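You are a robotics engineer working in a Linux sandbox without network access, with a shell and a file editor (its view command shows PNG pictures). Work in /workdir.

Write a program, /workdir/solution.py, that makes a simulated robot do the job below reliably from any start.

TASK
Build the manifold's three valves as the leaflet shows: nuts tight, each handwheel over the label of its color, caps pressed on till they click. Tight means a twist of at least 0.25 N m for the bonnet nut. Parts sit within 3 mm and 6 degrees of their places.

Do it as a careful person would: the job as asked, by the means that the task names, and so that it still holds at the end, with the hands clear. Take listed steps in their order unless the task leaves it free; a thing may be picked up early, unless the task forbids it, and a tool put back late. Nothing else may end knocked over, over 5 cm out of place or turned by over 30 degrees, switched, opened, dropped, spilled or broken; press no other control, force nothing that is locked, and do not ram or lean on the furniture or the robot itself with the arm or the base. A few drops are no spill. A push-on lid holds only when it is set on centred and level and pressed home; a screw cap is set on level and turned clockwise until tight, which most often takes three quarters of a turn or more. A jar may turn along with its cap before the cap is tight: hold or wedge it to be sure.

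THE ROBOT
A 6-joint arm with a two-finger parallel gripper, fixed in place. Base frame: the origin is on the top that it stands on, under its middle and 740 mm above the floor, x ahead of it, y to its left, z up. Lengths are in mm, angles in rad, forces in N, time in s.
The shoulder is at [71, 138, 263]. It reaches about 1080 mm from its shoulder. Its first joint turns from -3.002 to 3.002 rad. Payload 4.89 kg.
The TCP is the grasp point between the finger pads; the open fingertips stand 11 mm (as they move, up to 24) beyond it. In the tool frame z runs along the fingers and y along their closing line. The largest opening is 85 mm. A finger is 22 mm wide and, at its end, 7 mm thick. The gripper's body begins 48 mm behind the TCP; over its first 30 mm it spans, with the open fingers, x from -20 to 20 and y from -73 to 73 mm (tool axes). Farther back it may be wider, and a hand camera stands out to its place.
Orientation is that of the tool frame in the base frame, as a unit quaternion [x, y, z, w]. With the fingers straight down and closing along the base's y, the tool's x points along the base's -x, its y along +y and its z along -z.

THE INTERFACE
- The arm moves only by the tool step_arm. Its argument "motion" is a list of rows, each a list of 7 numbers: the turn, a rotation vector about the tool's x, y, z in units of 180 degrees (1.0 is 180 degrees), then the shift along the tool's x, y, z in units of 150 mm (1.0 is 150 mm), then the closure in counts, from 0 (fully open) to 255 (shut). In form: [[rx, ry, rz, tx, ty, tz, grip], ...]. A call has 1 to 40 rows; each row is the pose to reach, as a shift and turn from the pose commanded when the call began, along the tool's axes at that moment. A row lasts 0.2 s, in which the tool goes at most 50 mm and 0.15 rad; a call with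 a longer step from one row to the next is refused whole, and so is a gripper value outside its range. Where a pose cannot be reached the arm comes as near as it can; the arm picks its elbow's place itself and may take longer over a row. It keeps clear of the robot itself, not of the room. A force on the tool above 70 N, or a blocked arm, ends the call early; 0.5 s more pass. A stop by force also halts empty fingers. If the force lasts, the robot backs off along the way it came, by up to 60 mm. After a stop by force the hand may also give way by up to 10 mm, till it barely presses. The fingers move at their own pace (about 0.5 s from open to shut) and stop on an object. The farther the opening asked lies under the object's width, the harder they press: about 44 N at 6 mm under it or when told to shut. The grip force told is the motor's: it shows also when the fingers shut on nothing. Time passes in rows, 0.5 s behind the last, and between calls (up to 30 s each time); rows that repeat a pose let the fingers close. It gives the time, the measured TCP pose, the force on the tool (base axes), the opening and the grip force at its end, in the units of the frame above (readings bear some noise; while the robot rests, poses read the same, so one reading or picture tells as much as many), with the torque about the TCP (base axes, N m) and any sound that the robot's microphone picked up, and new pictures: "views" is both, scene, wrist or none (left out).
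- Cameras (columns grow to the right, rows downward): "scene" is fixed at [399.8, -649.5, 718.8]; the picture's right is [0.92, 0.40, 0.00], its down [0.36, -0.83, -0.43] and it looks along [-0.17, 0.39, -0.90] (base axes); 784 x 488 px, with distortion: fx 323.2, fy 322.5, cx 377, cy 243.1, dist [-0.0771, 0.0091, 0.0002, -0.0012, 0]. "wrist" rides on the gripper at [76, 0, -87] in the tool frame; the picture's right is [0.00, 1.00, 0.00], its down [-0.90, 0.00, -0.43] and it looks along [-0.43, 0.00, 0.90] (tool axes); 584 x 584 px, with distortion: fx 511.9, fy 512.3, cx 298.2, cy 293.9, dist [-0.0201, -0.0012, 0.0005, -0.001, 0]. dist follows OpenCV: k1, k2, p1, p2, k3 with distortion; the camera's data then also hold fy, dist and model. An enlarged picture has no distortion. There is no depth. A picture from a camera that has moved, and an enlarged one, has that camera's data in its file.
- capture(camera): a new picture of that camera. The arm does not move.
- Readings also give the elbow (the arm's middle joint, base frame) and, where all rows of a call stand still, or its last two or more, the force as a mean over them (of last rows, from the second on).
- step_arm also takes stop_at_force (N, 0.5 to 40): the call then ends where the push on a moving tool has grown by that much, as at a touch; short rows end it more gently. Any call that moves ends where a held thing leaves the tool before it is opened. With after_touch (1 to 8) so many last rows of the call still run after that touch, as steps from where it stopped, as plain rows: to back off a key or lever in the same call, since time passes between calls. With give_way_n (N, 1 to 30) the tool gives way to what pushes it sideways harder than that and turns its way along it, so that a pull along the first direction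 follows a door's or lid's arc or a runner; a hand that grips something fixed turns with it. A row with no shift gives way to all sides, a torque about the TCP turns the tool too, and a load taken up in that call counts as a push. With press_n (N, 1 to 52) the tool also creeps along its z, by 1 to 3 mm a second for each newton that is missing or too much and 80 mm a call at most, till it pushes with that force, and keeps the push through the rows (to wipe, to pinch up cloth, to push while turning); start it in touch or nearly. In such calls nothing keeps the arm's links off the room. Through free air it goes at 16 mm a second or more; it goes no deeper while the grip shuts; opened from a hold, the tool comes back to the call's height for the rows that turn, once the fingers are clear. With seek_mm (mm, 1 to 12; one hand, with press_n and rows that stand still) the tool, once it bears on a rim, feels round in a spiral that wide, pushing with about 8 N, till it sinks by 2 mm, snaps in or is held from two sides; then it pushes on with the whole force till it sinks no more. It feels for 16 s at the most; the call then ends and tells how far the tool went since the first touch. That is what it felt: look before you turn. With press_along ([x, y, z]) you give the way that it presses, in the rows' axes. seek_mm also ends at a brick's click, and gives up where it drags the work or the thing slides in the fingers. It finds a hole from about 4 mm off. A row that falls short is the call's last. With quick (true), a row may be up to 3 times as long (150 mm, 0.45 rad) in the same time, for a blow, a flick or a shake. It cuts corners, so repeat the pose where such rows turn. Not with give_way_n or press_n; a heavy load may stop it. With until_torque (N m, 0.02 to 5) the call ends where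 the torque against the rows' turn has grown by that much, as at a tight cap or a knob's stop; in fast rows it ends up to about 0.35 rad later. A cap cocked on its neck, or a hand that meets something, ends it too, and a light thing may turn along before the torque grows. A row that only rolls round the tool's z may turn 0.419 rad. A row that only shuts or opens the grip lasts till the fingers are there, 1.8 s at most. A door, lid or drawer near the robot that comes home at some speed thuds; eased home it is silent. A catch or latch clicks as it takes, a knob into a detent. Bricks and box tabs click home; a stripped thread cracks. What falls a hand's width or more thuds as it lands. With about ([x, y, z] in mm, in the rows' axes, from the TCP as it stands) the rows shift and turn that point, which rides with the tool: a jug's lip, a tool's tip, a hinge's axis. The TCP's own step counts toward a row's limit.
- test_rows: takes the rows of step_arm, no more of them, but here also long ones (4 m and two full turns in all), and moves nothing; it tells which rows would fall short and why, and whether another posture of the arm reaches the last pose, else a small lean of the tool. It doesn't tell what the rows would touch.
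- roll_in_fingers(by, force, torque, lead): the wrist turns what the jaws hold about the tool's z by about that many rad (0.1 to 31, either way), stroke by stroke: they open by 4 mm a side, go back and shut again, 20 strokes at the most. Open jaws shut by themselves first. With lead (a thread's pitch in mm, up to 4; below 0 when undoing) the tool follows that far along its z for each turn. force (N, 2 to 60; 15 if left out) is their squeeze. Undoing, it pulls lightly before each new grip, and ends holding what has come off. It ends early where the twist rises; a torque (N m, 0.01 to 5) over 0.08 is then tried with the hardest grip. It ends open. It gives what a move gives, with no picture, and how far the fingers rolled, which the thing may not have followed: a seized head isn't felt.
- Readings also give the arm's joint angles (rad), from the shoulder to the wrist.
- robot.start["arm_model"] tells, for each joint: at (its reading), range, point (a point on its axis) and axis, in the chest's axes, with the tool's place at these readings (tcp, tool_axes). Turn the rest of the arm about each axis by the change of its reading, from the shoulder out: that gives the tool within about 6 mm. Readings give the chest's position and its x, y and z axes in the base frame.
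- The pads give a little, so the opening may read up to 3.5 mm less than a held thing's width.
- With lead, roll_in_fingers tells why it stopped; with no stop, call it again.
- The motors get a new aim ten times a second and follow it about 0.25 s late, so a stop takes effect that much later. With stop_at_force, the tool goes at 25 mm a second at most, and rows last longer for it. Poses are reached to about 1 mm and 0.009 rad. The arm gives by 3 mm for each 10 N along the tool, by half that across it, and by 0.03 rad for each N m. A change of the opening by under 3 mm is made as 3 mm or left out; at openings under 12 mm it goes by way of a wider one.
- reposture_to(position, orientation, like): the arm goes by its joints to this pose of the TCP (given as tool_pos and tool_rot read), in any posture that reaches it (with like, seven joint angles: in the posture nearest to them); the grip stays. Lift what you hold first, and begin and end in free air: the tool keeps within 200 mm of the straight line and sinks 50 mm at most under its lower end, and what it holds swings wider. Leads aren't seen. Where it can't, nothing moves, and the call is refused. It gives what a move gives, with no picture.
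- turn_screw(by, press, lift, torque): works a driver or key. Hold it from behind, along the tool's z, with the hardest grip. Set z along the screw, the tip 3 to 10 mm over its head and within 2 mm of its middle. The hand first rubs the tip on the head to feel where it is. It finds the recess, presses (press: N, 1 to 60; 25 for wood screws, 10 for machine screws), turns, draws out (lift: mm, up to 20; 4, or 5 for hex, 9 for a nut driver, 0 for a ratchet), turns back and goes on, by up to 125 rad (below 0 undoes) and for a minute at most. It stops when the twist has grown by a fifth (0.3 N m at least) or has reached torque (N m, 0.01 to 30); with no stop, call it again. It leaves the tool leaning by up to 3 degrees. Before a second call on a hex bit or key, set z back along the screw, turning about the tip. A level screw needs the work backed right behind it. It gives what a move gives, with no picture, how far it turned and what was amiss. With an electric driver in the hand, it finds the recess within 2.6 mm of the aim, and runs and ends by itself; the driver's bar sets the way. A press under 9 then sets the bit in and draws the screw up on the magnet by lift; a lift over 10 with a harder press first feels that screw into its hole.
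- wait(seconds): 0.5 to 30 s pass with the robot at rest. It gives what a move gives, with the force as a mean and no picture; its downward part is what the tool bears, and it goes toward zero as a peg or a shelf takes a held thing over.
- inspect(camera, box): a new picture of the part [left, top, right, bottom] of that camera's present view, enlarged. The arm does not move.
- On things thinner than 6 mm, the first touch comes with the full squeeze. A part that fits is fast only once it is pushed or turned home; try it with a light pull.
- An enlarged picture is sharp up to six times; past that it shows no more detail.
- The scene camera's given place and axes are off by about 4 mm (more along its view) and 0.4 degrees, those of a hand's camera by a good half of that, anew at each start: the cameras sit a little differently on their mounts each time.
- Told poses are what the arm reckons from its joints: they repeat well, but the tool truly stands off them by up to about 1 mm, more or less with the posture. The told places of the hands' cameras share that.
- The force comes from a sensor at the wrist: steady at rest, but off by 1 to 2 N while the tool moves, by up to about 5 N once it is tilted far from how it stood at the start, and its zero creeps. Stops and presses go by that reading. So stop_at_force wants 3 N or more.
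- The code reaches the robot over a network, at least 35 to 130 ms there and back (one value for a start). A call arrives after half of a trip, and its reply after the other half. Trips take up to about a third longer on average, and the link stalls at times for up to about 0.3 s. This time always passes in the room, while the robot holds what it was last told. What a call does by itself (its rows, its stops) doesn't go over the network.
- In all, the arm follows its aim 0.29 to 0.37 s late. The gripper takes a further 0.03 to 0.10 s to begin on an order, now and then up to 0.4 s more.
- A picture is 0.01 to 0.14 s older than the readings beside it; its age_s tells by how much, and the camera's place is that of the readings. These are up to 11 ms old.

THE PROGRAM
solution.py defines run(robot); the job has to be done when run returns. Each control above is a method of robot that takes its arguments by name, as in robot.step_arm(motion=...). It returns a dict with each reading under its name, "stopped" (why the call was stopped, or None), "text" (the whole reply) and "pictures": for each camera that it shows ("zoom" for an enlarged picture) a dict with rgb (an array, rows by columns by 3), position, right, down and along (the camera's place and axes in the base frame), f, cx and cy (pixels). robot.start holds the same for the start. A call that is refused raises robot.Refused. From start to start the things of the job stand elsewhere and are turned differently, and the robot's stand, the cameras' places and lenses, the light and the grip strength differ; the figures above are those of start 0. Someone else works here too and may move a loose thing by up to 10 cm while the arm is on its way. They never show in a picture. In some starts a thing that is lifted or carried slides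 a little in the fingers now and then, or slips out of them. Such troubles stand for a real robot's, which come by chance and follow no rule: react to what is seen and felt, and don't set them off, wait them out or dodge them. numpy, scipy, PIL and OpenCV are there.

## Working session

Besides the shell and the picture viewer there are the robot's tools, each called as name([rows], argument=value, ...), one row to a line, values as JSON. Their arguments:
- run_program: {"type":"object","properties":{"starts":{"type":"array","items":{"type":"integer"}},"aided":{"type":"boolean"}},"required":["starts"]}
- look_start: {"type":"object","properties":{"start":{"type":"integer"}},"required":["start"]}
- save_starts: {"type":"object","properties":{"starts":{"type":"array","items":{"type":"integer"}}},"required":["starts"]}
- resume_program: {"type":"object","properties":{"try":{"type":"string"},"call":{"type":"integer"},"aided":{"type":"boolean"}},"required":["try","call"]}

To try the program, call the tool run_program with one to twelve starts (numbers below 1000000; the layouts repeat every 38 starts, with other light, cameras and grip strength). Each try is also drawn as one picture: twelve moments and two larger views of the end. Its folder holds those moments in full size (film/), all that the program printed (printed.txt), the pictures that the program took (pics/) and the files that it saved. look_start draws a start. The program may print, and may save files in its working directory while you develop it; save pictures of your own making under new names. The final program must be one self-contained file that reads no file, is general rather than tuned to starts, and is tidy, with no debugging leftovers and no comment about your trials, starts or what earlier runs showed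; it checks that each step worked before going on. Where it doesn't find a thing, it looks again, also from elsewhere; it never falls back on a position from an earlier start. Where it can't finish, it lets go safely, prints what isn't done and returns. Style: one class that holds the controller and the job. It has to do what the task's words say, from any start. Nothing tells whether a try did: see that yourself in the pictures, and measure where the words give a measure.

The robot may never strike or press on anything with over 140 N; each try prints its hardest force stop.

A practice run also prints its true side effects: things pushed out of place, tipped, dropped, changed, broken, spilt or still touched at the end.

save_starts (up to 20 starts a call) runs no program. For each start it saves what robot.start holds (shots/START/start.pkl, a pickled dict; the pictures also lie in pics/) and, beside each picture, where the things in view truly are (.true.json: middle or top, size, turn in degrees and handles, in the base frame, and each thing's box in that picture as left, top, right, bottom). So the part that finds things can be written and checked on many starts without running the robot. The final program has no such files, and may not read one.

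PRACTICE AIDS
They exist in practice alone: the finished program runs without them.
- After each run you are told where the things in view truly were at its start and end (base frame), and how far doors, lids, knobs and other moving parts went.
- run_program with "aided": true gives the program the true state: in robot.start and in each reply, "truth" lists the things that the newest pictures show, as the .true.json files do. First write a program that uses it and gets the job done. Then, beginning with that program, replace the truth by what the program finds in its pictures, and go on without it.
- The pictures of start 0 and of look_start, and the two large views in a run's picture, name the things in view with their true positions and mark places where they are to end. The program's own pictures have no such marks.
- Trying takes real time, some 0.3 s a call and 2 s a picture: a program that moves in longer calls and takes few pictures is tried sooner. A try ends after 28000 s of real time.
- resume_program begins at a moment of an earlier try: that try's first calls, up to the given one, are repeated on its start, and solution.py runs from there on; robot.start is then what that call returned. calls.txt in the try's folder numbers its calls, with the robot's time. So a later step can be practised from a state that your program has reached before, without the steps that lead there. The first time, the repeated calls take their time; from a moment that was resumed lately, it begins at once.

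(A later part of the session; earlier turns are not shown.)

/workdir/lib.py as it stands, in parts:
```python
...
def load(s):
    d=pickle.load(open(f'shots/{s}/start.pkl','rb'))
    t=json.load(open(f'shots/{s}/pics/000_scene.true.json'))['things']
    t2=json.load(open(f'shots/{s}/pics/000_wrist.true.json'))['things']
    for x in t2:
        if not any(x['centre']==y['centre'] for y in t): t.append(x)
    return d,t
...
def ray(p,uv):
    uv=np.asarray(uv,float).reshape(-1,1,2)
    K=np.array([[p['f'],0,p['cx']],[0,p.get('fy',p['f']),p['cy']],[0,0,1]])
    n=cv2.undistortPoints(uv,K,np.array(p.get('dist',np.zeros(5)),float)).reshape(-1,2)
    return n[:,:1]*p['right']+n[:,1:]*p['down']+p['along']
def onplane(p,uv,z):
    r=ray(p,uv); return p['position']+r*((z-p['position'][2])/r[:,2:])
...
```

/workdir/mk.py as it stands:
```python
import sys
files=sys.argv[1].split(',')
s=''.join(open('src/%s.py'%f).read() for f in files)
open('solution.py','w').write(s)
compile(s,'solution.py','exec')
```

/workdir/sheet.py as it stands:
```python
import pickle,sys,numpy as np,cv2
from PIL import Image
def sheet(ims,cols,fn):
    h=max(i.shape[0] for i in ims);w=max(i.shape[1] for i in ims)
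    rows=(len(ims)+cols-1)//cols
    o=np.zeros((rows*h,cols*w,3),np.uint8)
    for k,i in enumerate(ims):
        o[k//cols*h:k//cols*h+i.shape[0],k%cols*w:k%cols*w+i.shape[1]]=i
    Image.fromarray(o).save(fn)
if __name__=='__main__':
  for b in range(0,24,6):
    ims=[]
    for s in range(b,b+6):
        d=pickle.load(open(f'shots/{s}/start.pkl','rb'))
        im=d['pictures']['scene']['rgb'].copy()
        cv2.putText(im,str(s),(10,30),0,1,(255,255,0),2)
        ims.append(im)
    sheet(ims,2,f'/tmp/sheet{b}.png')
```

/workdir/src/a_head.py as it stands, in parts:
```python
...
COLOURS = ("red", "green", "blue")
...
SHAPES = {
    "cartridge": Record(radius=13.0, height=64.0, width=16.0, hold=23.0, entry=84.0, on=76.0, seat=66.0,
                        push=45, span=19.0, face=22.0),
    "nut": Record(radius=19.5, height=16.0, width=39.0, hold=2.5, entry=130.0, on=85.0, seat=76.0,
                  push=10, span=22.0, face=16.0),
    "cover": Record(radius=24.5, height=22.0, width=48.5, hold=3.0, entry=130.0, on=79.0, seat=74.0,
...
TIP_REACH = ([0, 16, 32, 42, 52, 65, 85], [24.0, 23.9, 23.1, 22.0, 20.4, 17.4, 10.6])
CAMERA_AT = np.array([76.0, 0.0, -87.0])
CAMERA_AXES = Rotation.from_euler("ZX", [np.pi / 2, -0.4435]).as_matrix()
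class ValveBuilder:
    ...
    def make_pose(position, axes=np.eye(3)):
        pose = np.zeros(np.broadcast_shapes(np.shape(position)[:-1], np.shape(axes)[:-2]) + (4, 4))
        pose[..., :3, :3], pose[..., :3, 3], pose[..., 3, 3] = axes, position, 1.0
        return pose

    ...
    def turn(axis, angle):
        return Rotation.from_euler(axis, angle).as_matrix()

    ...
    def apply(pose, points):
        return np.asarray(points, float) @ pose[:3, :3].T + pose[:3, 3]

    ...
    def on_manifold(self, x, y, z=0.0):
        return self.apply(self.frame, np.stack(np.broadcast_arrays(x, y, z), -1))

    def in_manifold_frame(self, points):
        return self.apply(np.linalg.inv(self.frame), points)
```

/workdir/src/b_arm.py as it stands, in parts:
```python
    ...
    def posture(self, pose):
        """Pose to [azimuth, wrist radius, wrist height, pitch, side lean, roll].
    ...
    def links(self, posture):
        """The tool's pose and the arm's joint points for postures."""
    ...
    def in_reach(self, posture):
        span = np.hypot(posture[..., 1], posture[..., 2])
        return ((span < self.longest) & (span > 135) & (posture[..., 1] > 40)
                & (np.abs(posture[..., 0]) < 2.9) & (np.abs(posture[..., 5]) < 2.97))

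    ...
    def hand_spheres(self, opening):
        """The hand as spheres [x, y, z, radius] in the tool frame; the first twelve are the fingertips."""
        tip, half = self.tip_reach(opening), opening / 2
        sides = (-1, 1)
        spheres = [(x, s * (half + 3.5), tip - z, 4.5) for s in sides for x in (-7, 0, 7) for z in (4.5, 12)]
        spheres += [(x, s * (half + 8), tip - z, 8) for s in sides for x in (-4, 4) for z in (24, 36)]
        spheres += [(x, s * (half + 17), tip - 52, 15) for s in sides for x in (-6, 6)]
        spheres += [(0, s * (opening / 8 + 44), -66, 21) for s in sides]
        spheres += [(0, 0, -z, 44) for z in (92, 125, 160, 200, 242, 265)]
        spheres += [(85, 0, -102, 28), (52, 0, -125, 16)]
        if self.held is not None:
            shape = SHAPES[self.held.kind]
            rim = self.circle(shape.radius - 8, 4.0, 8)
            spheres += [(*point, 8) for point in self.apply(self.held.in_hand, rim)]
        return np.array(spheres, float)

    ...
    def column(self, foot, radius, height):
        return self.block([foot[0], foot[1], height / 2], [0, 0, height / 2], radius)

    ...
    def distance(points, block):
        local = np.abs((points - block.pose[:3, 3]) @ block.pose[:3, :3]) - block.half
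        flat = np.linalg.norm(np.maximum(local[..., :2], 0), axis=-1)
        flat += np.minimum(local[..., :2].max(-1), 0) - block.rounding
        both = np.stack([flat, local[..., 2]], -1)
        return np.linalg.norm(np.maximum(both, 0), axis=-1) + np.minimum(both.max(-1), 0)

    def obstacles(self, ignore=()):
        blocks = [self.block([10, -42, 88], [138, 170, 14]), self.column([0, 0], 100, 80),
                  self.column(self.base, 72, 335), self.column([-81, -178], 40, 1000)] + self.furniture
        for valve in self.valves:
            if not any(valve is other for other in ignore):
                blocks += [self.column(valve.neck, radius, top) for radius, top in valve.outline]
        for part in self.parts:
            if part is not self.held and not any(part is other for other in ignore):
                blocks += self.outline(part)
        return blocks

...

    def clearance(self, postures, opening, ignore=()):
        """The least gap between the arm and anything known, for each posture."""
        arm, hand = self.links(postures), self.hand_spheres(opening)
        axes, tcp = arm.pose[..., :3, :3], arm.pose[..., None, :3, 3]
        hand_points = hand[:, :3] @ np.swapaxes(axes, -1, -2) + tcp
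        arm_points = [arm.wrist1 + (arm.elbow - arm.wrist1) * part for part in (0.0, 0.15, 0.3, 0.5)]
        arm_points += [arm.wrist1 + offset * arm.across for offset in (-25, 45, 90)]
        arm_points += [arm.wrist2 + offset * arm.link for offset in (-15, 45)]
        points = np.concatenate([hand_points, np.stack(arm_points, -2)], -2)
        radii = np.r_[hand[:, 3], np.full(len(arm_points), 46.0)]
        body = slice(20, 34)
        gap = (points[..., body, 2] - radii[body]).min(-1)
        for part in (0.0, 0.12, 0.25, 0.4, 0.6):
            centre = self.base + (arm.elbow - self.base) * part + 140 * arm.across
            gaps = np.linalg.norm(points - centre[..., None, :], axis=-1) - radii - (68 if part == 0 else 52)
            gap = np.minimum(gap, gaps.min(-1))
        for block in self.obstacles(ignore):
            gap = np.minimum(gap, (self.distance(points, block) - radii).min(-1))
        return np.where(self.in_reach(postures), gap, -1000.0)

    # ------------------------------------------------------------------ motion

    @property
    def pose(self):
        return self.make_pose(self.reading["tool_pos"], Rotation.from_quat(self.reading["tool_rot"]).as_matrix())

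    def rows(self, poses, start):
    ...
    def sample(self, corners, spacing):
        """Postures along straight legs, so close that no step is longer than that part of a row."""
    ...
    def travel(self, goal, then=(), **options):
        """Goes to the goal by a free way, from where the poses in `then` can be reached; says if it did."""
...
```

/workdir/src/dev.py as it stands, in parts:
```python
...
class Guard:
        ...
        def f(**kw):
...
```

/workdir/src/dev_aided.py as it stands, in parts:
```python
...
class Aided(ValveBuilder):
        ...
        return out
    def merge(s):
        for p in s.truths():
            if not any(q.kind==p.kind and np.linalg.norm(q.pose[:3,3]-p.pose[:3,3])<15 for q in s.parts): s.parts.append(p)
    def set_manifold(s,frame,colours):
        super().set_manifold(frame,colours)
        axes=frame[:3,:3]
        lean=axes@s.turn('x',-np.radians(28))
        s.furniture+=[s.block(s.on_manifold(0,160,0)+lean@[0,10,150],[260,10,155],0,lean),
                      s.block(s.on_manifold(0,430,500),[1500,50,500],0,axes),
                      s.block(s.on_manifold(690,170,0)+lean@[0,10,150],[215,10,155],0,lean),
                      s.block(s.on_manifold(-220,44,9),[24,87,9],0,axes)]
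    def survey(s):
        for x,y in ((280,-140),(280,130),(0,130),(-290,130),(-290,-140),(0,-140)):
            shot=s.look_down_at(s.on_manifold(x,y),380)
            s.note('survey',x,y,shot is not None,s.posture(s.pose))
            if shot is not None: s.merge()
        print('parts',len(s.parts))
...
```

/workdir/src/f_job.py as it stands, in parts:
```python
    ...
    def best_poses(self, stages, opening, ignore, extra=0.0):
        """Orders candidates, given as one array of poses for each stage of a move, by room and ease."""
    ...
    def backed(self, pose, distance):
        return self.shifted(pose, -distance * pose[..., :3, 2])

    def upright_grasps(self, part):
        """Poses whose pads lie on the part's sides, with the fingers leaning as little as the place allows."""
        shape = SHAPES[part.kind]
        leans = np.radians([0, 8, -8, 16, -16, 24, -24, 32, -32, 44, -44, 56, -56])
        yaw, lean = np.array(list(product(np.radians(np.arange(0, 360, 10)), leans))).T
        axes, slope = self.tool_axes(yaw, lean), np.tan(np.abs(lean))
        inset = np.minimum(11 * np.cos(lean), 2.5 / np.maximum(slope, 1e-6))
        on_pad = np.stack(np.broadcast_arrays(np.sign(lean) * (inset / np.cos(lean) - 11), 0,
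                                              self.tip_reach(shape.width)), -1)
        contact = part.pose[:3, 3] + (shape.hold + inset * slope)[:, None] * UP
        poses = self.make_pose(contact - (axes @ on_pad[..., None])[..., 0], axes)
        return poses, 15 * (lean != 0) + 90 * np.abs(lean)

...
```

```bash
cd /workdir; cat runs/012_start0/printed.txt
```

```text
420 100 -1.8 [  72. -537.  121.] 8 every row is in reach
420 100 -2.0 [ -34. -529.  121.] 9 would fall short: row 9 (row 9: the arm would meet the robot's body; short by 58.0 mm and 0.105 rad; no clear posture reaches the last pose from here;
420 100 -2.1 [ -87. -516.  121.] 9 would fall short: row 9 (row 9: the arm would meet the robot's body; short by 111.0 mm and 0.209 rad; no clear posture reaches the last pose from here
420 100 -2.2 [-138. -499.  121.] 9 would fall short: row 8, 9 (row 8: the arm would meet the robot's body; short by 31.0 mm and 0.052 rad; no clear posture reaches the last pose from he
420 100 -2.3 [-186. -477.  121.] 10 would fall short: row 9, 10 (row 9: the arm would meet the robot's body; short by 101.0 mm and 0.175 rad; no clear posture reaches the last pose from 
420 100 -2.4 [-233. -450.  121.] 10 would fall short: row 8, 9, 10 (row 8: the arm would meet the robot's body; short by 15.0 mm and 0.035 rad; no clear posture reaches the last pose fro
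420 100 -2.6 [-316. -383.  121.] 11 would fall short: row 8, 9, 10, 11 (row 8: the arm would meet the robot's body; short by 4.0 mm and 0.0 rad; no clear posture reaches the last pose fr
420 100 -2.8 [-385. -300.  121.] 12 would fall short: row 9, 10, 11, 12 (row 9: the arm would meet the robot's body; short by 119.0 mm and 0.227 rad; no clear posture reaches the last po
420 330 -1.8 [  72. -537.  351.] 8 every row is in reach
420 330 -2.0 [ -34. -529.  351.] 9 every row is in reach
420 330 -2.1 [ -87. -516.  351.] 9 would fall short: row 9 (row 9: the arm would meet the robot's body; short by 55.0 mm and 0.105 rad; no clear posture reaches the last pose from here;
420 330 -2.2 [-138. -499.  351.] 9 would fall short: row 9 (row 9: the arm would meet the robot's body; short by 109.0 mm and 0.209 rad; no clear posture reaches the last pose from here
420 330 -2.3 [-186. -477.  351.] 10 would fall short: row 9, 10 (row 9: the arm would meet the robot's body; short by 44.0 mm and 0.087 rad; no clear posture reaches the last pose from h
420 330 -2.4 [-233. -450.  351.] 10 would fall short: row 9, 10 (row 9: the arm would meet the robot's body; short by 87.0 mm and 0.175 rad; no clear posture reaches the last pose from h
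420 330 -2.6 [-316. -383.  351.] 11 would fall short: row 9, 10, 11 (row 9: the arm would meet the robot's body; short by 73.0 mm and 0.122 rad; another posture of the arm reaches the la
420 330 -2.8 [-385. -300.  351.] 12 would fall short: row 9, 10, 11, 12 (row 9: the arm would meet the robot's body; short by 63.0 mm and 0.105 rad; another posture of the arm reaches th
250 100 -1.8 [ 111. -371.  121.] 7 every row is in reach
250 100 -2.0 [  36. -374.  121.] 8 would fall short: row 8 (row 8: the arm would meet the robot's body; short by 58.0 mm and 0.157 rad; no clear posture reaches the last pose from here;
250 100 -2.1 [  -1. -370.  121.] 8 would fall short: row 8 (row 8: the arm would meet the robot's body; short by 95.0 mm and 0.244 rad; no clear posture reaches the last pose from here;
250 100 -2.2 [ -38. -362.  121.] 8 would fall short: row 7, 8 (row 7: the arm would meet the robot's body; short by 6.0 mm and 0.017 rad; no clear posture reaches the last pose from her
250 100 -2.3 [ -73. -350.  121.] 8 would fall short: row 7, 8 (row 7: the arm would meet the robot's body; short by 34.0 mm and 0.087 rad; no clear posture reaches the last pose from he
250 100 -2.4 [-107. -335.  121.] 9 would fall short: row 8, 9 (row 8: the arm would meet the robot's body; short by 95.0 mm and 0.244 rad; no clear posture reaches the last pose from he
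250 100 -2.6 [-171. -295.  121.] 9 would fall short: row 7, 8, 9 (row 7: the arm would meet the robot's body; short by 20.0 mm and 0.052 rad; no clear posture reaches the last pose from
250 100 -2.8 [-225. -243.  121.] 10 would fall short: row 8, 9, 10 (row 8: the arm would meet the robot's body; short by 116.0 mm and 0.314 rad; no clear posture reaches the last pose fr
700 100 -1.8 [   9. -809.  121.] 12 every row is in reach
700 100 -2.0 [-151. -783.  121.] 13 every row is in reach
700 100 -2.1 [-228. -758.  121.] 14 every row is in reach
700 100 -2.2 [-302. -726.  121.] 14 every row is in reach
700 100 -2.3 [-373. -686.  121.] 15 every row is in reach
700 100 -2.4 [-439. -639.  121.] 16 every row is in reach
700 100 -2.6 [-556. -527.  121.] 17 every row is in reach
700 100 -2.8 [-649. -394.  121.] 18 would fall short: row 17, 18 (row 17: the arm would meet the robot's body; short by 20.0 mm and 0.017 rad; no clear posture reaches the last pose from
True [-0.002, 0.113, 0.0, 1.775, 1.887, 1.567, 2.899]
```

View /tmp/s.png

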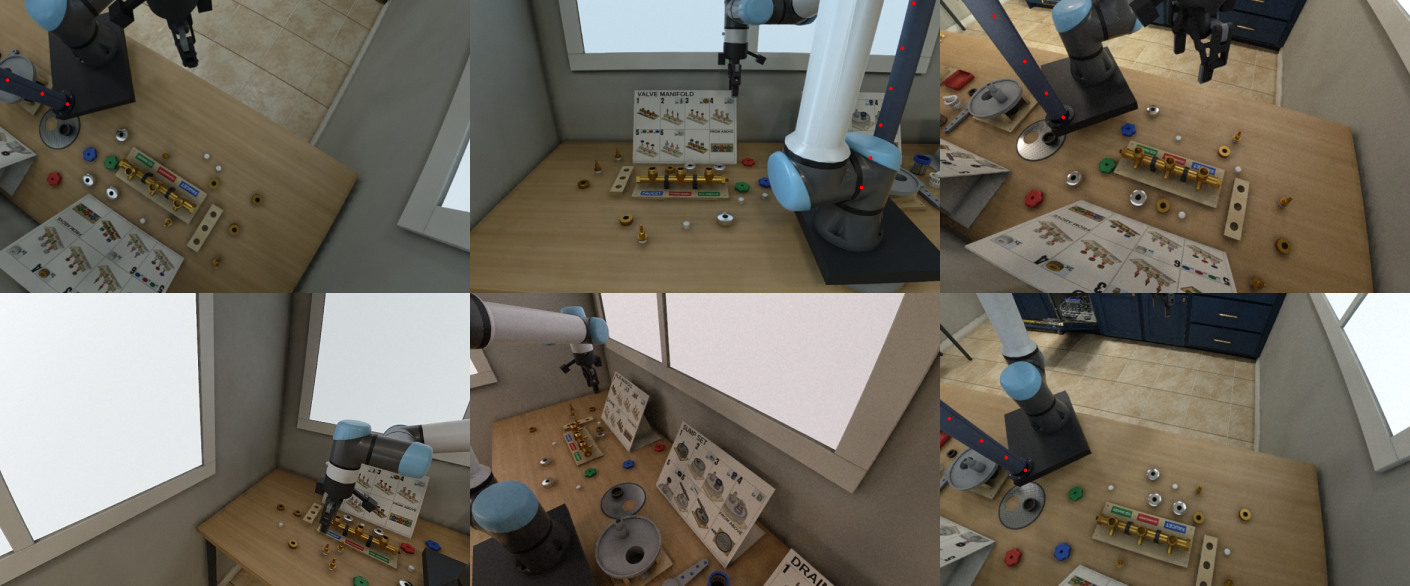

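```bash
cd /workdir; 
cat > src/r_probe.py <<'E'

def run(robot):
    import re,pickle
    b=Aided(Guard(robot,600,900))
    b.travel(b.links(np.array([-1.2,500,300,0,0,0.])).pose)
    a=b.posture(b.pose); out=[]
    for r in (150,200,250,300,350,420,480,520,560,600,640,700,760):
        for h in (-10,60,150,280,400):
            if np.hypot(r,h)>800: continue
            m=np.array([-1.2,r,h,0,0,0.])
            pre=list(b.sample([a,m],3.0)); az=np.linspace(-1.4,-2.95,32)
            post=[np.array([x,r,h,0,0,0.]) for x in az]
            t=b.robot.test_rows(motion=b.rows(list(b.links(np.array(pre+post)).pose),b.pose))['text']
            k=re.search(r'\(row (\d+): (.*?); short by ([\d.]+) mm and ([\d.]+) rad',t)
            lim=None if not k else round((pre+post)[int(k.group(1))-1][0]+float(k.group(4)),3)
            out.append((r,h,lim,k and k.group(2)[:24]))
    pickle.dump(out,open('pole.pkl','wb'))
E
python3 mk.py a_head,b_arm,c_cam,f_job,dev,dev_aided,r_probe
```

```text
(no output)
```

run_program(starts=[0])

```text
start 0: the program ran to its end; ended at 9 s after 64 calls; force stops 0; side effects: none; picture: runs/013_start0/film.png
truly, at the start (base frame, mm): valve cartridge middle [253.0, -447.0, 32.0], turned -147.0 degrees; chrome cover middle [267.0, -379.0, 11.0], turned 128.0 degrees; blue handwheel middle [34.0, -549.0, 8.0], turned 62.0 degrees; valve cartridge middle [384.0, -560.0, 32.0], turned 162.0 degrees; chrome cover middle [98.0, -335.0, 11.0], turned 54.0 degrees; red handwheel middle [-215.0, -461.0, 8.0], turned 0.0 degrees; valve cartridge middle [343.0, -850.0, 32.0], turned -133.0 degrees; chrome cover middle [15.0, -429.0, 11.0], turned 177.0 degrees; green handwheel middle [-119.0, -430.0, 8.0], turned -164.0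 degrees; bonnet nut middle [493.0, -736.0, 8.0], turned 69.0 degrees; stem cap middle [326.0, -470.0, 8.0], turned -157.0 degrees; bonnet nut middle [163.0, -698.0, 8.0], turned 126.0 degrees; stem cap middle [225.0, -339.0, 8.0], turned -180.0 degrees; bonnet nut middle [134.0, -638.0, 8.0], turned 111.0 degrees; stem cap middle [231.0, -706.0, 8.0], turned -10.0 degrees
truly, at the end (base frame, mm): valve cartridge middle [253.0, -447.0, 32.0], turned -147.0 degrees; chrome cover middle [267.0, -379.0, 11.0], turned 128.0 degrees; blue handwheel middle [34.0, -549.0, 8.0], turned 62.0 degrees; valve cartridge middle [384.0, -560.0, 32.0], turned 162.0 degrees; chrome cover middle [98.0, -335.0, 11.0], turned 54.0 degrees; red handwheel middle [-215.0, -461.0, 8.0], turned 0.0 degrees; valve cartridge middle [343.0, -850.0, 32.0], turned -133.0 degrees; chrome cover middle [15.0, -429.0, 11.0], turned 177.0 degrees; green handwheel middle [-119.0, -430.0, 8.0], turned -164.0 degrees; bonnet nut middle [493.0, -736.0, 8.0], turned 69.0 degrees; stem cap middle [326.0, -470.0, 8.0], turned -157.0 degrees; bonnet nut middle [163.0, -698.0, 8.0], turned 126.0 degrees; stem cap middle [225.0, -339.0, 8.0], turned -180.0 degrees; bonnet nut middle [134.0, -638.0, 8.0], turned 111.0 degrees; stem cap middle [231.0, -706.0, 8.0], turned -10.0 degrees; cartridge holder middle [318.0, -728.0, 9.0], turned 135.0 degrees
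```

```bash
cd /workdir; python3 - <<'E'
import pickle,numpy as np
for r,h,lim,why in pickle.load(open('runs/013_start0/pole.pkl','rb')):
    sp=np.hypot(r,h); rise=np.arctan2(h,r)+np.arccos((425**2+sp**2-392**2)/(2*425*sp))
    d=-2.241-lim if lim else 0
    print(r,h,lim,why[-12:] if why else None,'elbow',round(425*np.cos(rise)),round(263+425*np.sin(rise)),'pole along/across',round(227*np.cos(d)),round(227*np.sin(d)))
E
```

```text
150 -10 -1.208 d meet the r elbow 191 643 pole along/across 116 -195
150 60 -2.048 d meet the r elbow 7 688 pole along/across 223 -44
150 150 -2.015 d meet the r elbow -156 658 pole along/across 221 -51
150 280 -2.015 d meet the r elbow -235 617 pole along/across 221 -51
150 400 -2.015 d meet the r elbow -239 614 pole along/across 221 -51
200 -10 -1.848 d meet the r elbow 187 645 pole along/across 210 -87
200 60 -1.883 d meet the r elbow 50 685 pole along/across 213 -80
200 150 -1.898 d meet the r elbow -88 679 pole along/across 214 -76
200 280 -1.898 d meet the r elbow -177 649 pole along/across 214 -76
200 400 -1.898 d meet the r elbow -191 642 pole along/across 214 -76
250 -10 -1.883 d meet the r elbow 194 641 pole along/across 213 -80
250 60 -1.865 d meet the r elbow 86 679 pole along/across 211 -83
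250 150 -1.848 d meet the r elbow -30 687 pole along/across 210 -87
250 280 -1.848 d meet the r elbow -121 671 pole along/across 210 -87
250 400 -1.865 d meet the r elbow -142 664 pole along/across 211 -83
300 -10 -1.898 d meet the r elbow 207 634 pole along/across 214 -76
300 60 -1.948 d meet the r elbow 119 671 pole along/across 217 -66
300 150 -1.915 d meet the r elbow 20 688 pole along/across 215 -73
300 280 -1.883 d meet the r elbow -66 683 pole along/across 213 -80
300 400 -1.865 d meet the r elbow -92 678 pole along/across 211 -83
350 -10 -1.933 d meet the r elbow 224 624 pole along/across 216 -69
350 60 -1.898 d meet the r elbow 151 660 pole along/across 214 -76
350 150 -1.998 d meet the r elbow 66 683 pole along/across 220 -55
350 280 -1.998 d meet the r elbow -14 688 pole along/across 220 -55
350 400 -1.998 d meet the r elbow -41 686 pole along/across 220 -55
420 -10 -2.0 d meet the r elbow 250 606 pole along/across 220 -54
420 60 -1.915 d meet the r elbow 192 642 pole along/across 215 -73
420 150 -1.933 d meet the r elbow 124 670 pole along/across 216 -69
420 280 -1.998 d meet the r elbow 54 685 pole along/across 220 -55
420 400 -1.998 d meet the r elbow 29 687 pole along/across 220 -55
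480 -10 -2.033 d meet the r elbow 275 587 pole along/across 222 -47
480 60 -1.965 d meet the r elbow 227 622 pole along/across 218 -62
480 150 -1.898 d meet the r elbow 170 653 pole along/across 214 -76
480 280 -1.933 d meet the r elbow 110 673 pole along/across 216 -69
480 400 -1.998 d meet the r elbow 88 679 pole along/across 220 -55
520 -10 -2.083 d meet the r elbow 292 572 pole along/across 224 -36
520 60 -1.983 d meet the r elbow 250 607 pole along/across 219 -58
520 150 -1.933 d meet the r elbow 199 638 pole along/across 216 -69
520 280 -1.9 d meet the r elbow 146 662 pole along/across 214 -76
520 400 -1.898 d meet the r elbow 128 668 pole along/across 214 -76
560 -10 -2.165 d meet the r elbow 309 554 pole along/across 226 -17
560 60 -2.015 d meet the r elbow 272 589 pole along/across 221 -51
560 150 -1.965 d meet the r elbow 228 622 pole along/across 218 -62
560 280 -1.915 d meet the r elbow 182 647 pole along/across 215 -73
560 400 -1.915 d meet the r elbow 168 653 pole along/across 215 -73
600 -10 -2.615 d meet the r elbow 327 534 pole along/across 211 83
600 60 -2.083 d meet the r elbow 295 569 pole along/across 224 -36
600 150 -1.983 d meet the r elbow 257 602 pole along/across 219 -58
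600 280 -1.948 d meet the r elbow 217 628 pole along/across 217 -66
600 400 -1.95 d meet the r elbow 209 633 pole along/across 217 -65
640 -10 -2.615 d meet the r elbow 345 511 pole along/across 211 83
640 60 -2.2 d meet the r elbow 317 546 pole along/across 227 -9
640 150 -2.05 d meet the r elbow 285 579 pole along/across 223 -43
640 280 -1.983 d meet the r elbow 253 605 pole along/across 219 -58
640 400 -1.983 d meet the r elbow 252 605 pole along/across 219 -58
700 -10 -2.615 d meet the r elbow 372 468 pole along/across 211 83
700 60 -2.615 d meet the r elbow 351 502 pole along/across 211 83
700 150 -2.265 d meet the r elbow 327 534 pole along/across 227 5
700 280 -2.115 d meet the r elbow 308 556 pole along/across 225 -29
760 -10 -2.615 d meet the r elbow 400 407 pole along/across 211 83
760 60 -2.615 d meet the r elbow 386 441 pole along/across 211 83
760 150 -2.615 d meet the r elbow 372 469 pole along/across 211 83
```

```bash
cd /workdir; 
python3 - <<'E'
s=open('src/b_arm.py').read()
s=s.replace("self.column([-81, -178], 40, 1000)]","self.column(MAST, 26, 1000)]")
s=s.replace('''    def clearance(self, postures''','''    def gap_to_mast(self, arm):
        """Seen from above: how far the arm's links stay from the mast on the robot's plate."""
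        forward = (arm.wrist1 - arm.elbow) / self.forearm
        limbs = [(self.base + 138 * arm.across, arm.elbow + 138 * arm.across, 56),
                 (arm.elbow + 35 * arm.across, arm.elbow + 160 * arm.across, 101),
                 (arm.elbow, arm.elbow + 100 * forward, 78), (arm.elbow, arm.wrist1, 56),
                 (arm.wrist1 - 60 * forward, arm.wrist1, 87)]
        gaps = []
        for a, b, radius in limbs:
            limb, mast = (b - a)[..., :2], MAST - a[..., :2]
            part = np.clip((limb * mast).sum(-1) / ((limb * limb).sum(-1) + 1e-9), 0, 1)
            gaps.append(np.linalg.norm(mast - part[..., None] * limb, axis=-1) - radius)
        return np.min(gaps, 0)

    def clearance(self, postures''')
s=s.replace("gap = (points[..., body, 2] - radii[body]).min(-1)","gap = np.minimum((points[..., body, 2] - radii[body]).min(-1), self.gap_to_mast(arm))")
open('src/b_arm.py','w').write(s)
s=open('src/a_head.py').read()
s=s.replace("CAMERA_AT =","MAST = np.array([-81.0, -178.0])\nCAMERA_AT =")
open('src/a_head.py','w').write(s)
E
cat > off.py <<'E'
import sys,numpy as np,pickle
def source(files): return ''.join(open('/workdir/src/%s.py'%f).read() for f in files.split(','))
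from lib import load
class R:
    def note(s,*a): pass
LAY=pickle.load(open('/workdir/lay.pkl','rb'))
E
python3 - <<'E'
from off import *
print(type(LAY), list(LAY.items())[:2] if isinstance(LAY,dict) else LAY[:2])
for s in range(28):
    d,t=load(s); print(s,d['chest position'],d['tool_pos'],[ (x['centre'],x['yaw']) for x in t if x['name']=='leaflet'],len([x for x in t if x['centre'][2]<40 and x['size'][0]<60 and x['size'][1]<60]))
E
```

```text
<class 'dict'> [(0, (array([ 222.90621523, -512.20958443,    8.        ]), np.float64(2.344661095434675), np.float64(11.46299910666025))), (1, (array([ 227.5210627 , -516.42609111,    8.        ]), np.float64(2.34752042016311), np.float64(10.508125701793823)))]
0 [0.1, 0.1, 263.1] [619.7, 91.3, 352.7] [] 15
1 [0.0, -0.1, 263.0] [616.8, 61.4, 352.8] [] 15
2 [0.0, 0.0, 263.0] [181.0, -421.8, 361.6] [] 14
3 [0.0, -0.1, 263.0] [386.0, -245.9, 359.9] [] 15
4 [0.1, -0.1, 263.0] [451.7, -218.6, 320.1] [] 15
5 [0.1, -0.1, 262.8] [62.6, -531.2, 322.6] [([3.0, -729.0, 133.0], 136.0)] 15
6 [-0.1, -0.0, 262.9] [608.3, 10.8, 352.4] [] 15
7 [-0.1, 0.0, 262.8] [298.6, -531.7, 286.0] [([-31.0, -773.0, 133.0], 135.0)] 14
8 [0.2, -0.0, 263.0] [292.3, -435.8, 298.5] [] 15
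9 [-0.1, 0.1, 262.9] [617.9, 70.6, 353.2] [] 15
10 [0.1, 0.1, 263.0] [429.5, 379.9, 344.4] [([569.0, 575.0, 133.0], -90.0)] 15
11 [-0.1, 0.1, 263.0] [606.4, 0.8, 352.6] [] 15
12 [0.1, 0.1, 263.1] [493.8, -296.4, 371.2] [] 15
13 [0.0, -0.1, 262.8] [553.1, -289.5, 297.2] [] 15
14 [-0.2, -0.0, 263.1] [484.3, -268.5, 319.3] [([475.0, -569.0, 133.0], 180.0)] 15
15 [-0.0, -0.1, 262.9] [31.8, -485.1, 379.7] [([-31.0, -703.0, 133.0], 135.0)] 15
16 [0.2, -0.0, 263.2] [301.8, -398.2, 324.8] [([475.0, -569.0, 133.0], 180.0)] 15
17 [0.1, -0.0, 263.2] [334.6, -279.1, 331.1] [] 15
18 [-0.2, 0.0, 263.1] [346.3, -364.6, 328.5] [] 15
19 [-0.0, 0.0, 263.1] [218.3, -393.2, 344.1] [] 15
20 [0.0, 0.0, 262.9] [178.9, -462.7, 354.2] [([76.0, -782.0, 133.0], 137.0)] 15
21 [-0.0, -0.1, 263.1] [252.2, -544.1, 376.0] [] 15
22 [0.1, 0.2, 262.9] [205.4, -560.2, 338.9] [([4.0, -738.0, 133.0], 135.0)] 15
23 [0.1, -0.1, 263.0] [545.4, 26.6, 292.5] [] 15
24 [-0.2, 0.1, 263.3] [248.2, -419.7, 283.6] [] 15
25 [0.0, 0.0, 263.0] [105.8, -496.0, 297.3] [([-29.0, -752.0, 133.0], 138.0)] 15
26 [-0.1, -0.1, 263.0] [465.9, 124.0, 302.4] [] 14
27 [0.2, 0.1, 262.9] [408.4, 433.5, 343.8] [([569.0, 575.0, 133.0], -90.0)] 15
```

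```bash
cd /workdir; cat > t2.py <<'E'
from off import *
exec(source('a_head,b_arm,c_cam,f_job,dev_aided'))
def setup(s,cls=None):
    d,t=load(s); r=R(); r.start=d; r.truth=t; b=(cls or Aided)(r)
    c,yaw,_=LAY[s]; f=b.make_pose([c[0],c[1],0],b.turn('z',yaw)); f[:3,3]=b.apply(f,[0,44,0])
    b.set_manifold(f,COLOURS); b.merge(); return b
if __name__=='__main__':
  for s in range(28):
    b=setup(s); out=[]
    for p in b.parts:
        poses,awk=b.upright_grasps(p); op=SHAPES[p.kind].width+15
        st=[b.backed(poses,d) for d in (75,45,20,0)]
        idx=b.best_poses(st,op,[p],awk)
        m=b.in_manifold_frame(p.pose[:3,3])[:2].round()
        if not idx: out.append(f'{p.kind}{p.pose[:2,3]} m{m} NONE'); continue
        i=idx[0]; po=b.posture(poses[i]); lean=np.degrees(np.arccos(-poses[i][2,2])); gap=b.clearance(b.posture(np.array([x[i] for x in st])),op,[p]).min()
        if lean>20 or gap<8: out.append(f'{p.kind}{p.pose[:2,3]} lean{lean:.0f} az{po[0]:.2f} gap{gap:.0f}')
    print(s,'; '.join(out))
E
time python3 t2.py
```

```text
0 wheel[-215. -461.] m[343. 233.] NONE; wheel[-119. -430.] lean44 az-1.89 gap3
1 wheel[  64. -414.] lean8 az-1.82 gap7; wheel[-239. -526.] m[320. 295.] NONE; cover[   7. -349.] lean24 az-1.82 gap14
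2 cover[-252. -597.] lean56 az-2.48 gap7; cap[ 183. -725.] lean0 az-1.59 gap3
3 wheel[ -82. -345.] lean44 az-1.85 gap9; wheel[-240. -404.] m[355. 197.] NONE; cover[ -97. -438.] lean44 az-1.82 gap12; wheel[  -5. -394.] lean24 az-1.82 gap1
4 wheel[ -99. -450.] lean44 az-1.90 gap7; wheel[-233. -459.] m[357. 239.] NONE; wheel[  53. -383.] lean8 az-1.86 gap6
5 wheel[-167. -455.] m[318. 184.] NONE; cover[  13. -361.] lean24 az-1.79 gap15
6 cartridge[ 192. -925.] lean24 az-1.47 gap12; cover[  -4. -324.] lean32 az-1.81 gap14; wheel[-218. -534.] m[251. 227.] NONE; cover[ -74. -425.] lean32 az-1.92 gap2; wheel[-169. -447.] lean44 az-2.03 gap7
7 wheel[ -77. -416.] lean44 az-1.86 gap15; nut[ 341. -961.] lean32 az-1.48 gap27
8 wheel[-202. -546.] m[328. 234.] NONE; cover[ -29. -459.] lean24 az-1.84 gap15; nut[ 255. -928.] m[-265.  178.] NONE; nut[ 427. -923.] lean24 az-1.34 gap39
9 wheel[ -62. -471.] lean32 az-1.88 gap14; wheel[-217. -410.] lean56 az-2.02 gap9; wheel[  35. -306.] lean24 az-1.82 gap16
10 nut[430. 933.] m[-353.  119.] NONE; nut[387. 648.] lean0 az0.92 gap4
11 wheel[-133. -392.] lean44 az-1.93 gap11; wheel[-297. -500.] m[339. 266.] NONE; cover[ -76. -449.] lean44 az-1.95 gap14; nut[ 230. -908.] lean24 az-1.43 gap14
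12 wheel[  -9. -391.] lean24 az-1.83 gap13; wheel[-187. -602.] m[278. 259.] NONE; cover[ -49. -510.] lean24 az-1.87 gap14
13 wheel[-223. -582.] m[323. 269.] NONE; cartridge[ 263. -931.] lean56 az-1.29 gap2; cover[ -27. -390.] lean32 az-1.82 gap15; cover[ -30. -510.] lean24 az-1.86 gap15
14 
15 wheel[-129. -362.] lean56 az-1.89 gap10; cover[ -36. -503.] lean32 az-1.88 gap13; wheel[-253. -517.] m[284. 300.] NONE; cartridge[ 214. -822.] lean16 az-1.46 gap2; cover[ -35. -390.] m[221.  55.] NONE; nut[ 183. -909.] m[-301.  265.] NONE; cap[  52. -333.] lean24 az-1.76 gap11
16 cartridge[ 751. -499.] lean8 az-0.75 gap6
17 cover[-193. -497.] m[251. 247.] NONE; cover[-229. -409.] m[339. 211.] NONE; wheel[ -98. -404.] lean44 az-1.85 gap13; cover[  85. -251.] lean24 az-1.75 gap14; wheel[ -23. -281.] lean44 az-1.72 gap14; cap[ 159. -706.] lean8 az-1.58 gap5; cap[  71. -604.] lean0 az-1.78 gap7
18 cartridge[ 133. -822.] m[-248.  193.] NONE; wheel[  71. -260.] lean24 az-1.74 gap13; cover[-109. -470.] lean44 az-1.84 gap10; wheel[-278. -429.] m[320. 209.] NONE; cover[ -55. -531.] lean24 az-1.86 gap14; wheel[ -89. -331.] m[257.   5.] NONE
19 cover[-112. -344.] lean44 az-1.92 gap9; wheel[  99. -239.] lean24 az-1.75 gap11; cartridge[ 220. -796.] m[-272.  211.] NONE; wheel[-239. -352.] m[366. 214.] NONE; wheel[  -9. -340.] lean24 az-1.87 gap3
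20 cover[ -75. -430.] lean32 az-1.88 gap10; wheel[-185. -584.] m[241. 289.] NONE; cover[ -42. -534.] lean44 az-1.81 gap5
21 cover[  13. -256.] lean44 az-1.69 gap17; wheel[-308. -466.] m[303. 235.] NONE; cover[ -39. -332.] lean44 az-1.77 gap6; wheel[-217. -397.] lean56 az-2.02 gap8; cartridge[ 173. -682.] lean0 az-1.60 gap6; cover[-103. -397.] m[208.  41.] NONE; wheel[-134. -301.] m[298.  -4.] NONE; cap[ -29. -549.] lean24 az-1.94 gap10
22 wheel[ -55. -402.] lean32 az-1.85 gap14; cartridge[ 310. -973.] lean32 az-1.43 gap13
23 cartridge[ 676. -499.] m[-250.  207.] NONE; cap[ 381. -220.] m[ 45. -73.] NONE
24 wheel[-188. -470.] m[325. 217.] NONE; cover[  58. -292.] lean24 az-1.76 gap23; wheel[ -52. -372.] lean32 az-1.87 gap10; cap[ 232. -693.] lean0 az-1.52 gap3
25 cover[   5. -436.] lean16 az-1.85 gap7; wheel[-106. -399.] lean44 az-1.89 gap13; cover[ -72. -489.] lean32 az-1.84 gap18; wheel[-272. -518.] m[356. 250.] NONE
26 cover[184. -73.] lean56 az-0.10 gap5; wheel[  81. -384.] m[-140.  -36.] NONE; wheel[ 179. -291.] m[ -5. -47.] NONE; cap[ 167. -181.] m[69. 35.] NONE
27 cartridge[346. 979.] lean32 az1.14 gap21; wheel[434. 281.] m[156.  45.] NONE; wheel[610. 299.] m[ -4. -30.] NONE; nut[460. 920.] lean32 az1.05 gap34/workdir/t2.py:16: RuntimeWarning: invalid value encountered in arccos
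  i=idx[0]; po=b.posture(poses[i]); lean=np.degrees(np.arccos(-poses[i][2,2])); gap=b.clearance(b.posture(np.array([x[i] for x in st])),op,[p]).min()

real	2m51.874s
user	2m28.435s
sys	0m23.016s
```

```bash
cd /workdir; python3 - <<'E'
from lib import *
from sheet import sheet
ims=[]
for s in (27,10,14,16):
    d,t=load(s); p=d['pictures']['scene']; im=np.clip(p['rgb'].astype(float)*1.25,0,255).astype(np.uint8)
    ims.append(im); print(s,p['position'])
sheet(ims,2,'/tmp/s.png')
E
```

```text
27 [ 220.6 -499.2  719.2]
10 [220.1 500.1 718.7]
14 [ 220.4 -500.   718.8]
16 [400.  498.9 559.3]
```

View /tmp/s.png

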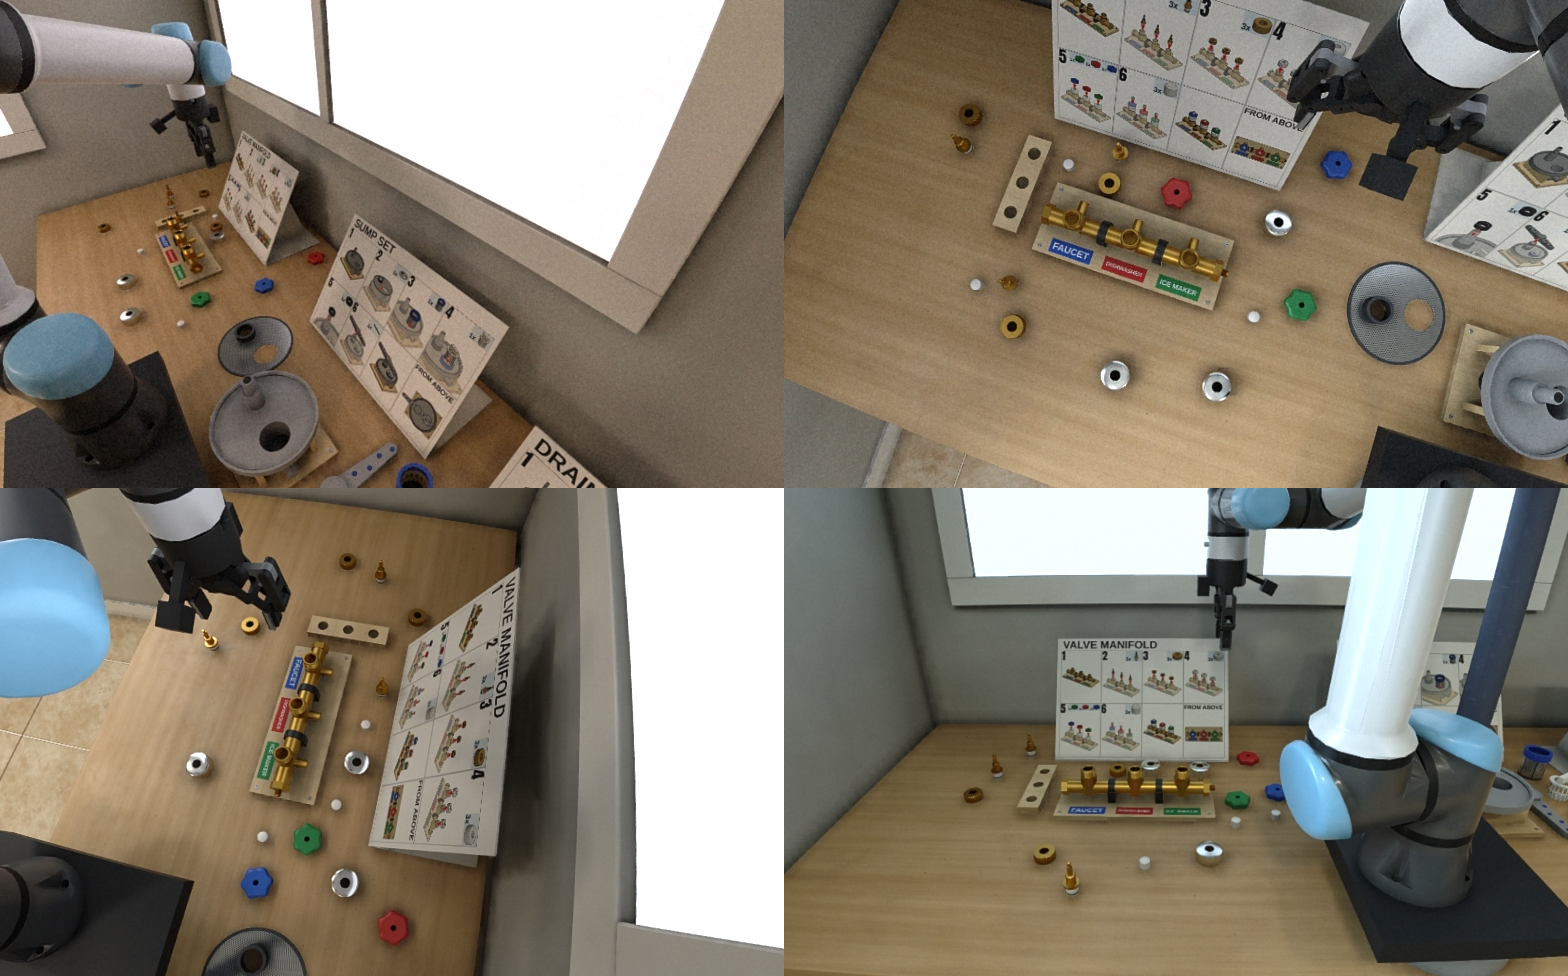

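```bash
cd /workdir; python3 - <<'E'
from off import *
from lib import *
p14=load(14)[0]['pictures']['scene']; p16=load(16)[0]['pictures']['scene']; p27=load(27)[0]['pictures']['scene']; p10=load(10)[0]['pictures']['scene']
def tri(p,u,q,v):
    a=ray(p,u)[0]; b=ray(q,v)[0]
    A=np.array([[a[1],-b[1]],[a[2],-b[2]]]); t=np.linalg.solve(A,(q['position']-p['position'])[1:]); return (p['position']+t[0]*a).round(),(q['position']+t[1]*b).round()
print('labels',LAY[14],LAY[16],LAY[10],LAY[27],LAY[23],LAY[26])
print('frame bottom',tri(p14,[577,200],p16,[300,118]))
print('glass bottom',tri(p14,[634,200],p16,[300,88]))
print('table rear',onplane(p14,[[519,43],[487,400]],0).round(),onplane(p16,[[150,237],[250,238],[0,383]],0).round())
print('leaflet top',tri(p14,[496,369],p16,[444,150]),tri(p14,[520,78],p16,[274,151]))
print('leaflet foot',onplane(p14,[[369,357],[407,163],[478,378]],0).round(),onplane(p16,[[272,272],[445,273]],0).round())
print('27 foot',onplane(p27,[[265,265],[311,321],[429,457],[493,398],[317,241]],0).round(),'top',onplane(p27,[[299,172],[355,213],[510,327]],265).round())
print('10', onplane(p10,[[1280-784,190],[1424-784,241],[1440-784,150],[1055-784,118]],0).round())
E
```

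```text
labels (array([ 471.7222828 , -255.85541963,    8.        ]), np.float64(3.138921905078063), np.float64(10.036978704301653)) (array([ 472.41446169, -269.47797942,    8.        ]), np.float64(-3.1357965693505734), np.float64(40.68835002005936)) (array([264.76253189, 580.58265137,   8.        ]), np.float64(-1.5758606866672071), np.float64(10.943929353628077)) (array([610.40871481, 313.55138853,   8.        ]), np.float64(2.807165387381393), np.float64(526.6457288402005)) (array([ 425.71671423, -248.45850272,    8.        ]), np.float64(-3.1403394111332497), np.float64(5.023397509319929)) (array([ 180.23347282, -284.86880913,    8.        ]), np.float64(0.8421201804208063), np.float64(150.05850407778482))
frame bottom (array([ 449., -677.,  344.]), array([ 622., -677.,  344.]))
glass bottom (array([ 416., -696.,  415.]), array([ 621., -696.,  415.]))
table rear [[1080. -693.    0.]
 [ 233. -692.    0.]] [[1094. -687.    0.]
 [ 794. -686.    0.]
 [1084.  -71.    0.]]
leaflet top (array([ 262., -625.,  276.]), array([ 259., -625.,  276.])) (array([ 683., -625.,  271.]), array([ 684., -625.,  271.]))
leaflet foot [[ 266. -476.    0.]
 [ 672. -475.    0.]
 [ 267. -672.    0.]] [[ 684. -489.    0.]
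 [ 254. -494.    0.]]
27 foot [[ 475.  385.    0.]
 [ 475.  104.    0.]
 [ 480. -324.    0.]
 [ 670. -321.    0.]
 [ 664.  395.    0.]] top [[ 627.  382.  265.]
 [ 626.  107.  265.]
 [ 625. -325.  265.]]
10 [[485. 367.   0.]
 [479.  94.   0.]
 [658. 100.   0.]
 [486. 793.   0.]]
```

```bash
cd /workdir; python3 - <<'E'
s=open('src/b_arm.py').read()
a=s.index('    def clearance(self, postures'); b=s.index('    # ------------------------------------------------------------------ motion')
s=s[:a]+'''    def clearance(self, postures, opening, ignore=()):
        """For each posture the least gap, up to 40 mm, between the arm and anything known."""
        flat = postures.reshape(-1, 6)
        arm, hand = self.links(flat), self.hand_spheres(opening)
        hand_points = hand[:, :3] @ np.swapaxes(arm.pose[:, :3, :3], 1, 2) + arm.pose[:, None, :3, 3]
        arm_points = [arm.wrist1 + (arm.elbow - arm.wrist1) * part for part in (0.0, 0.15, 0.3, 0.5)]
        arm_points += [arm.wrist1 + offset * arm.across for offset in (-25, 45, 90)]
        arm_points += [arm.wrist2 + offset * arm.link for offset in (-20, 10, 45)]
        points = np.concatenate([hand_points, np.stack(arm_points, 1)], 1)
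        radii = np.r_[hand[:, 3], np.full(len(arm_points), 45.0)]
        lowest = points[..., 2] - radii
        gap = np.minimum(np.delete(lowest, np.s_[len(hand) * 0 + 34:len(hand)], 1)[:, 20:].min(1), 40.0)
        gap = np.where(self.in_reach(flat), np.minimum(gap, self.gap_to_mast(arm)), -1000.0)
        for part in (0.0, 0.12, 0.25, 0.4, 0.6):
            centre = self.base + (arm.elbow - self.base) * part + 140 * arm.across
            gaps = np.linalg.norm(points - centre[:, None], axis=-1) - radii - (68 if part == 0 else 52)
            gap = np.minimum(gap, gaps.min(1))
        for block in self.obstacles(ignore):
            extent = np.abs(block.pose[:3, :3]) @ (block.half + [block.rounding, block.rounding, 0]) + 40
            live = np.flatnonzero(gap > -25)
            near = (np.abs(points[live] - block.pose[:3, 3]) < extent + radii[:, None]).all(-1)
            which, sphere = np.nonzero(near)
            np.minimum.at(gap, live[which], self.distance(points[live[which], sphere], block) - radii[sphere])
        return gap.reshape(postures.shape[:-1])

'''+s[b:]
s=s.replace("gap = np.minimum(np.delete(lowest, np.s_[len(hand) * 0 + 34:len(hand)], 1)[:, 20:].min(1), 40.0)","gap = np.minimum(lowest[:, radii > 10].min(1), 40.0)")
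s=s.replace("[(0, 0, -z, 44) for z in (92, 125, 160, 200, 242, 265)]","[(0, 0, -z, 42) for z in (92, 120, 150, 180, 210, 242, 265)]")
open('src/b_arm.py','w').write(s)
s=open('src/dev_aided.py').read()
a=s.index("        lean=axes@"); b=s.index("    def survey")
s=s[:a]+'''        s.furniture+=[s.block(s.on_manifold(0,440,500),[1500,50,500],0,axes),s.block(s.on_manifold(0,425,700),[1500,50,360],0,axes),
                      s.block(s.on_manifold(-220,44,9),[24,87,9],0,axes)]
        s.furniture+=s.tent(s.make_pose(s.on_manifold(690,269,0),axes))
        s.leaf=len(s.furniture)
        s.furniture+=s.tent(s.make_pose(s.on_manifold(0,269,0),axes))
    def tent(s,pose):
        out=[]
        for (y0,z0),(y1,z1) in (((-96,0),(52,267)),((96,0),(52,267))):
            a=np.arctan2(z1-z0,y1-y0)
            out.append(s.block(s.apply(pose,[0,(y0+y1)/2,(z0+z1)/2]),[211,np.hypot(y1-y0,z1-z0)/2,2],0,pose[:3,:3]@s.turn('x',a)))
        return out
'''+s[b:]
s=s.replace('''    def merge(s):
''','''    def merge(s):
        for t in s.robot.truth or []:
            if t['name']=='leaflet' and abs(s.in_manifold_frame(t['centre'])[0])<250: s.furniture[s.leaf:]=s.tent(s.make_pose([*t['centre'][:2],0],s.turn('z',np.radians(t['yaw']))))
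''')
open('src/dev_aided.py','w').write(s)
s=open('src/f_job.py').read()
s=s.replace("[0, 8, -8, 16, -16, 24, -24, 32, -32, 44, -44, 56, -56]","[0, 8, -8, 16, -16, 24, -24, 32, -32, 40, -40, 48, -48, 56, -56, 64]")
open('src/f_job.py','w').write(s)
import pickle,numpy as np
L=pickle.load(open('lay.pkl','rb')); L[27]=L[10]; L[16]=L[14]; pickle.dump(L,open('lay.pkl','wb'))
E
cat >> t2.py <<'E'
E
sed -i 's/for s in range(28):/for s in [x for x in range(28) if x!=26]:/; s/if lean>20 or gap<8/if lean>42 or gap<6/; s/np.arccos(-poses\[i\]\[2,2\])/np.arccos(min(1,-poses[i][2,2]))/' t2.py
python3 - <<'E'
from t2 import *
for s in (5,7,10,14,15,20,22,25):
    b=setup(s)
    for t in b.robot.truth:
        if t['name']=='leaflet': print(s,b.in_manifold_frame(t['centre']).round(),round(t['yaw']-np.degrees(LAY[s][1])),end='; ')
E
echo; time python3 t2.py
```

```text
5 [  4. 259. 133.] 1; 7 [ -5. 273. 133.] 0; 10 [  4. 260. 133.] 0; 14 [ -4. 269. 133.] 0; 15 [ -4. 272. 133.] 0; 20 [-84. 243. 133.] 2; 22 [ -4. 271. 133.] 0; 25 [ 18. 245. 133.] 3; 
0 wheel[-215. -461.] lean48 az-2.04 gap14
1 wheel[-239. -526.] lean48 az-2.11 gap2
2 cover[-252. -597.] lean48 az-2.12 gap16; cap[ 183. -725.] lean0 az-1.59 gap3
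3 wheel[-240. -404.] lean56 az-2.08 gap12; wheel[  -5. -394.] lean24 az-1.82 gap3
4 wheel[-233. -459.] lean56 az-2.04 gap17
5 wheel[-167. -455.] lean48 az-1.99 gap18
6 wheel[-218. -534.] m[251. 227.] NONE; cover[ -74. -425.] lean32 az-1.92 gap4; wheel[-169. -447.] lean48 az-1.94 gap19
7 
8 wheel[-202. -546.] lean48 az-2.02 gap24
9 wheel[-217. -410.] lean56 az-2.02 gap15
10 nut[430. 933.] m[-353.  119.] NONE; nut[387. 648.] lean0 az0.92 gap4
11 wheel[-133. -392.] lean48 az-1.91 gap14; wheel[-297. -500.] lean56 az-2.22 gap14
12 wheel[-187. -602.] lean56 az-2.43 gap8
13 wheel[-223. -582.] lean48 az-2.08 gap21
14 
15 wheel[-129. -362.] lean48 az-1.92 gap19; wheel[-253. -517.] m[284. 300.] NONE; cover[ -35. -390.] lean48 az-1.96 gap6
16 
17 cover[-193. -497.] m[251. 247.] NONE; cover[-229. -409.] lean56 az-2.08 gap4
18 wheel[-278. -429.] m[320. 209.] NONE; wheel[ -89. -331.] m[257.   5.] NONE
19 cover[-112. -344.] lean48 az-1.89 gap20; wheel[-239. -352.] lean56 az-2.11 gap2; wheel[  -9. -340.] lean24 az-1.87 gap4
20 wheel[-185. -584.] lean48 az-2.01 gap17; cover[ -42. -534.] lean48 az-1.87 gap10
21 wheel[-308. -466.] m[303. 235.] NONE; cover[ -39. -332.] lean48 az-1.73 gap3; wheel[-217. -397.] lean56 az-2.02 gap15; cartridge[ 173. -682.] lean0 az-1.60 gap6; cover[-103. -397.] lean64 az-2.47 gap2; wheel[-134. -301.] m[298.  -4.] NONE
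22 
23 cap[ 381. -220.] m[ 45. -73.] NONE
24 wheel[-188. -470.] lean48 az-2.02 gap17; cap[ 232. -693.] lean0 az-1.52 gap3
25 wheel[-272. -518.] lean56 az-2.15 gap15
27 cartridge[328. 751.] lean0 az1.06 gap5
real	0m48.940s
user	0m44.259s
sys	0m4.715s
```

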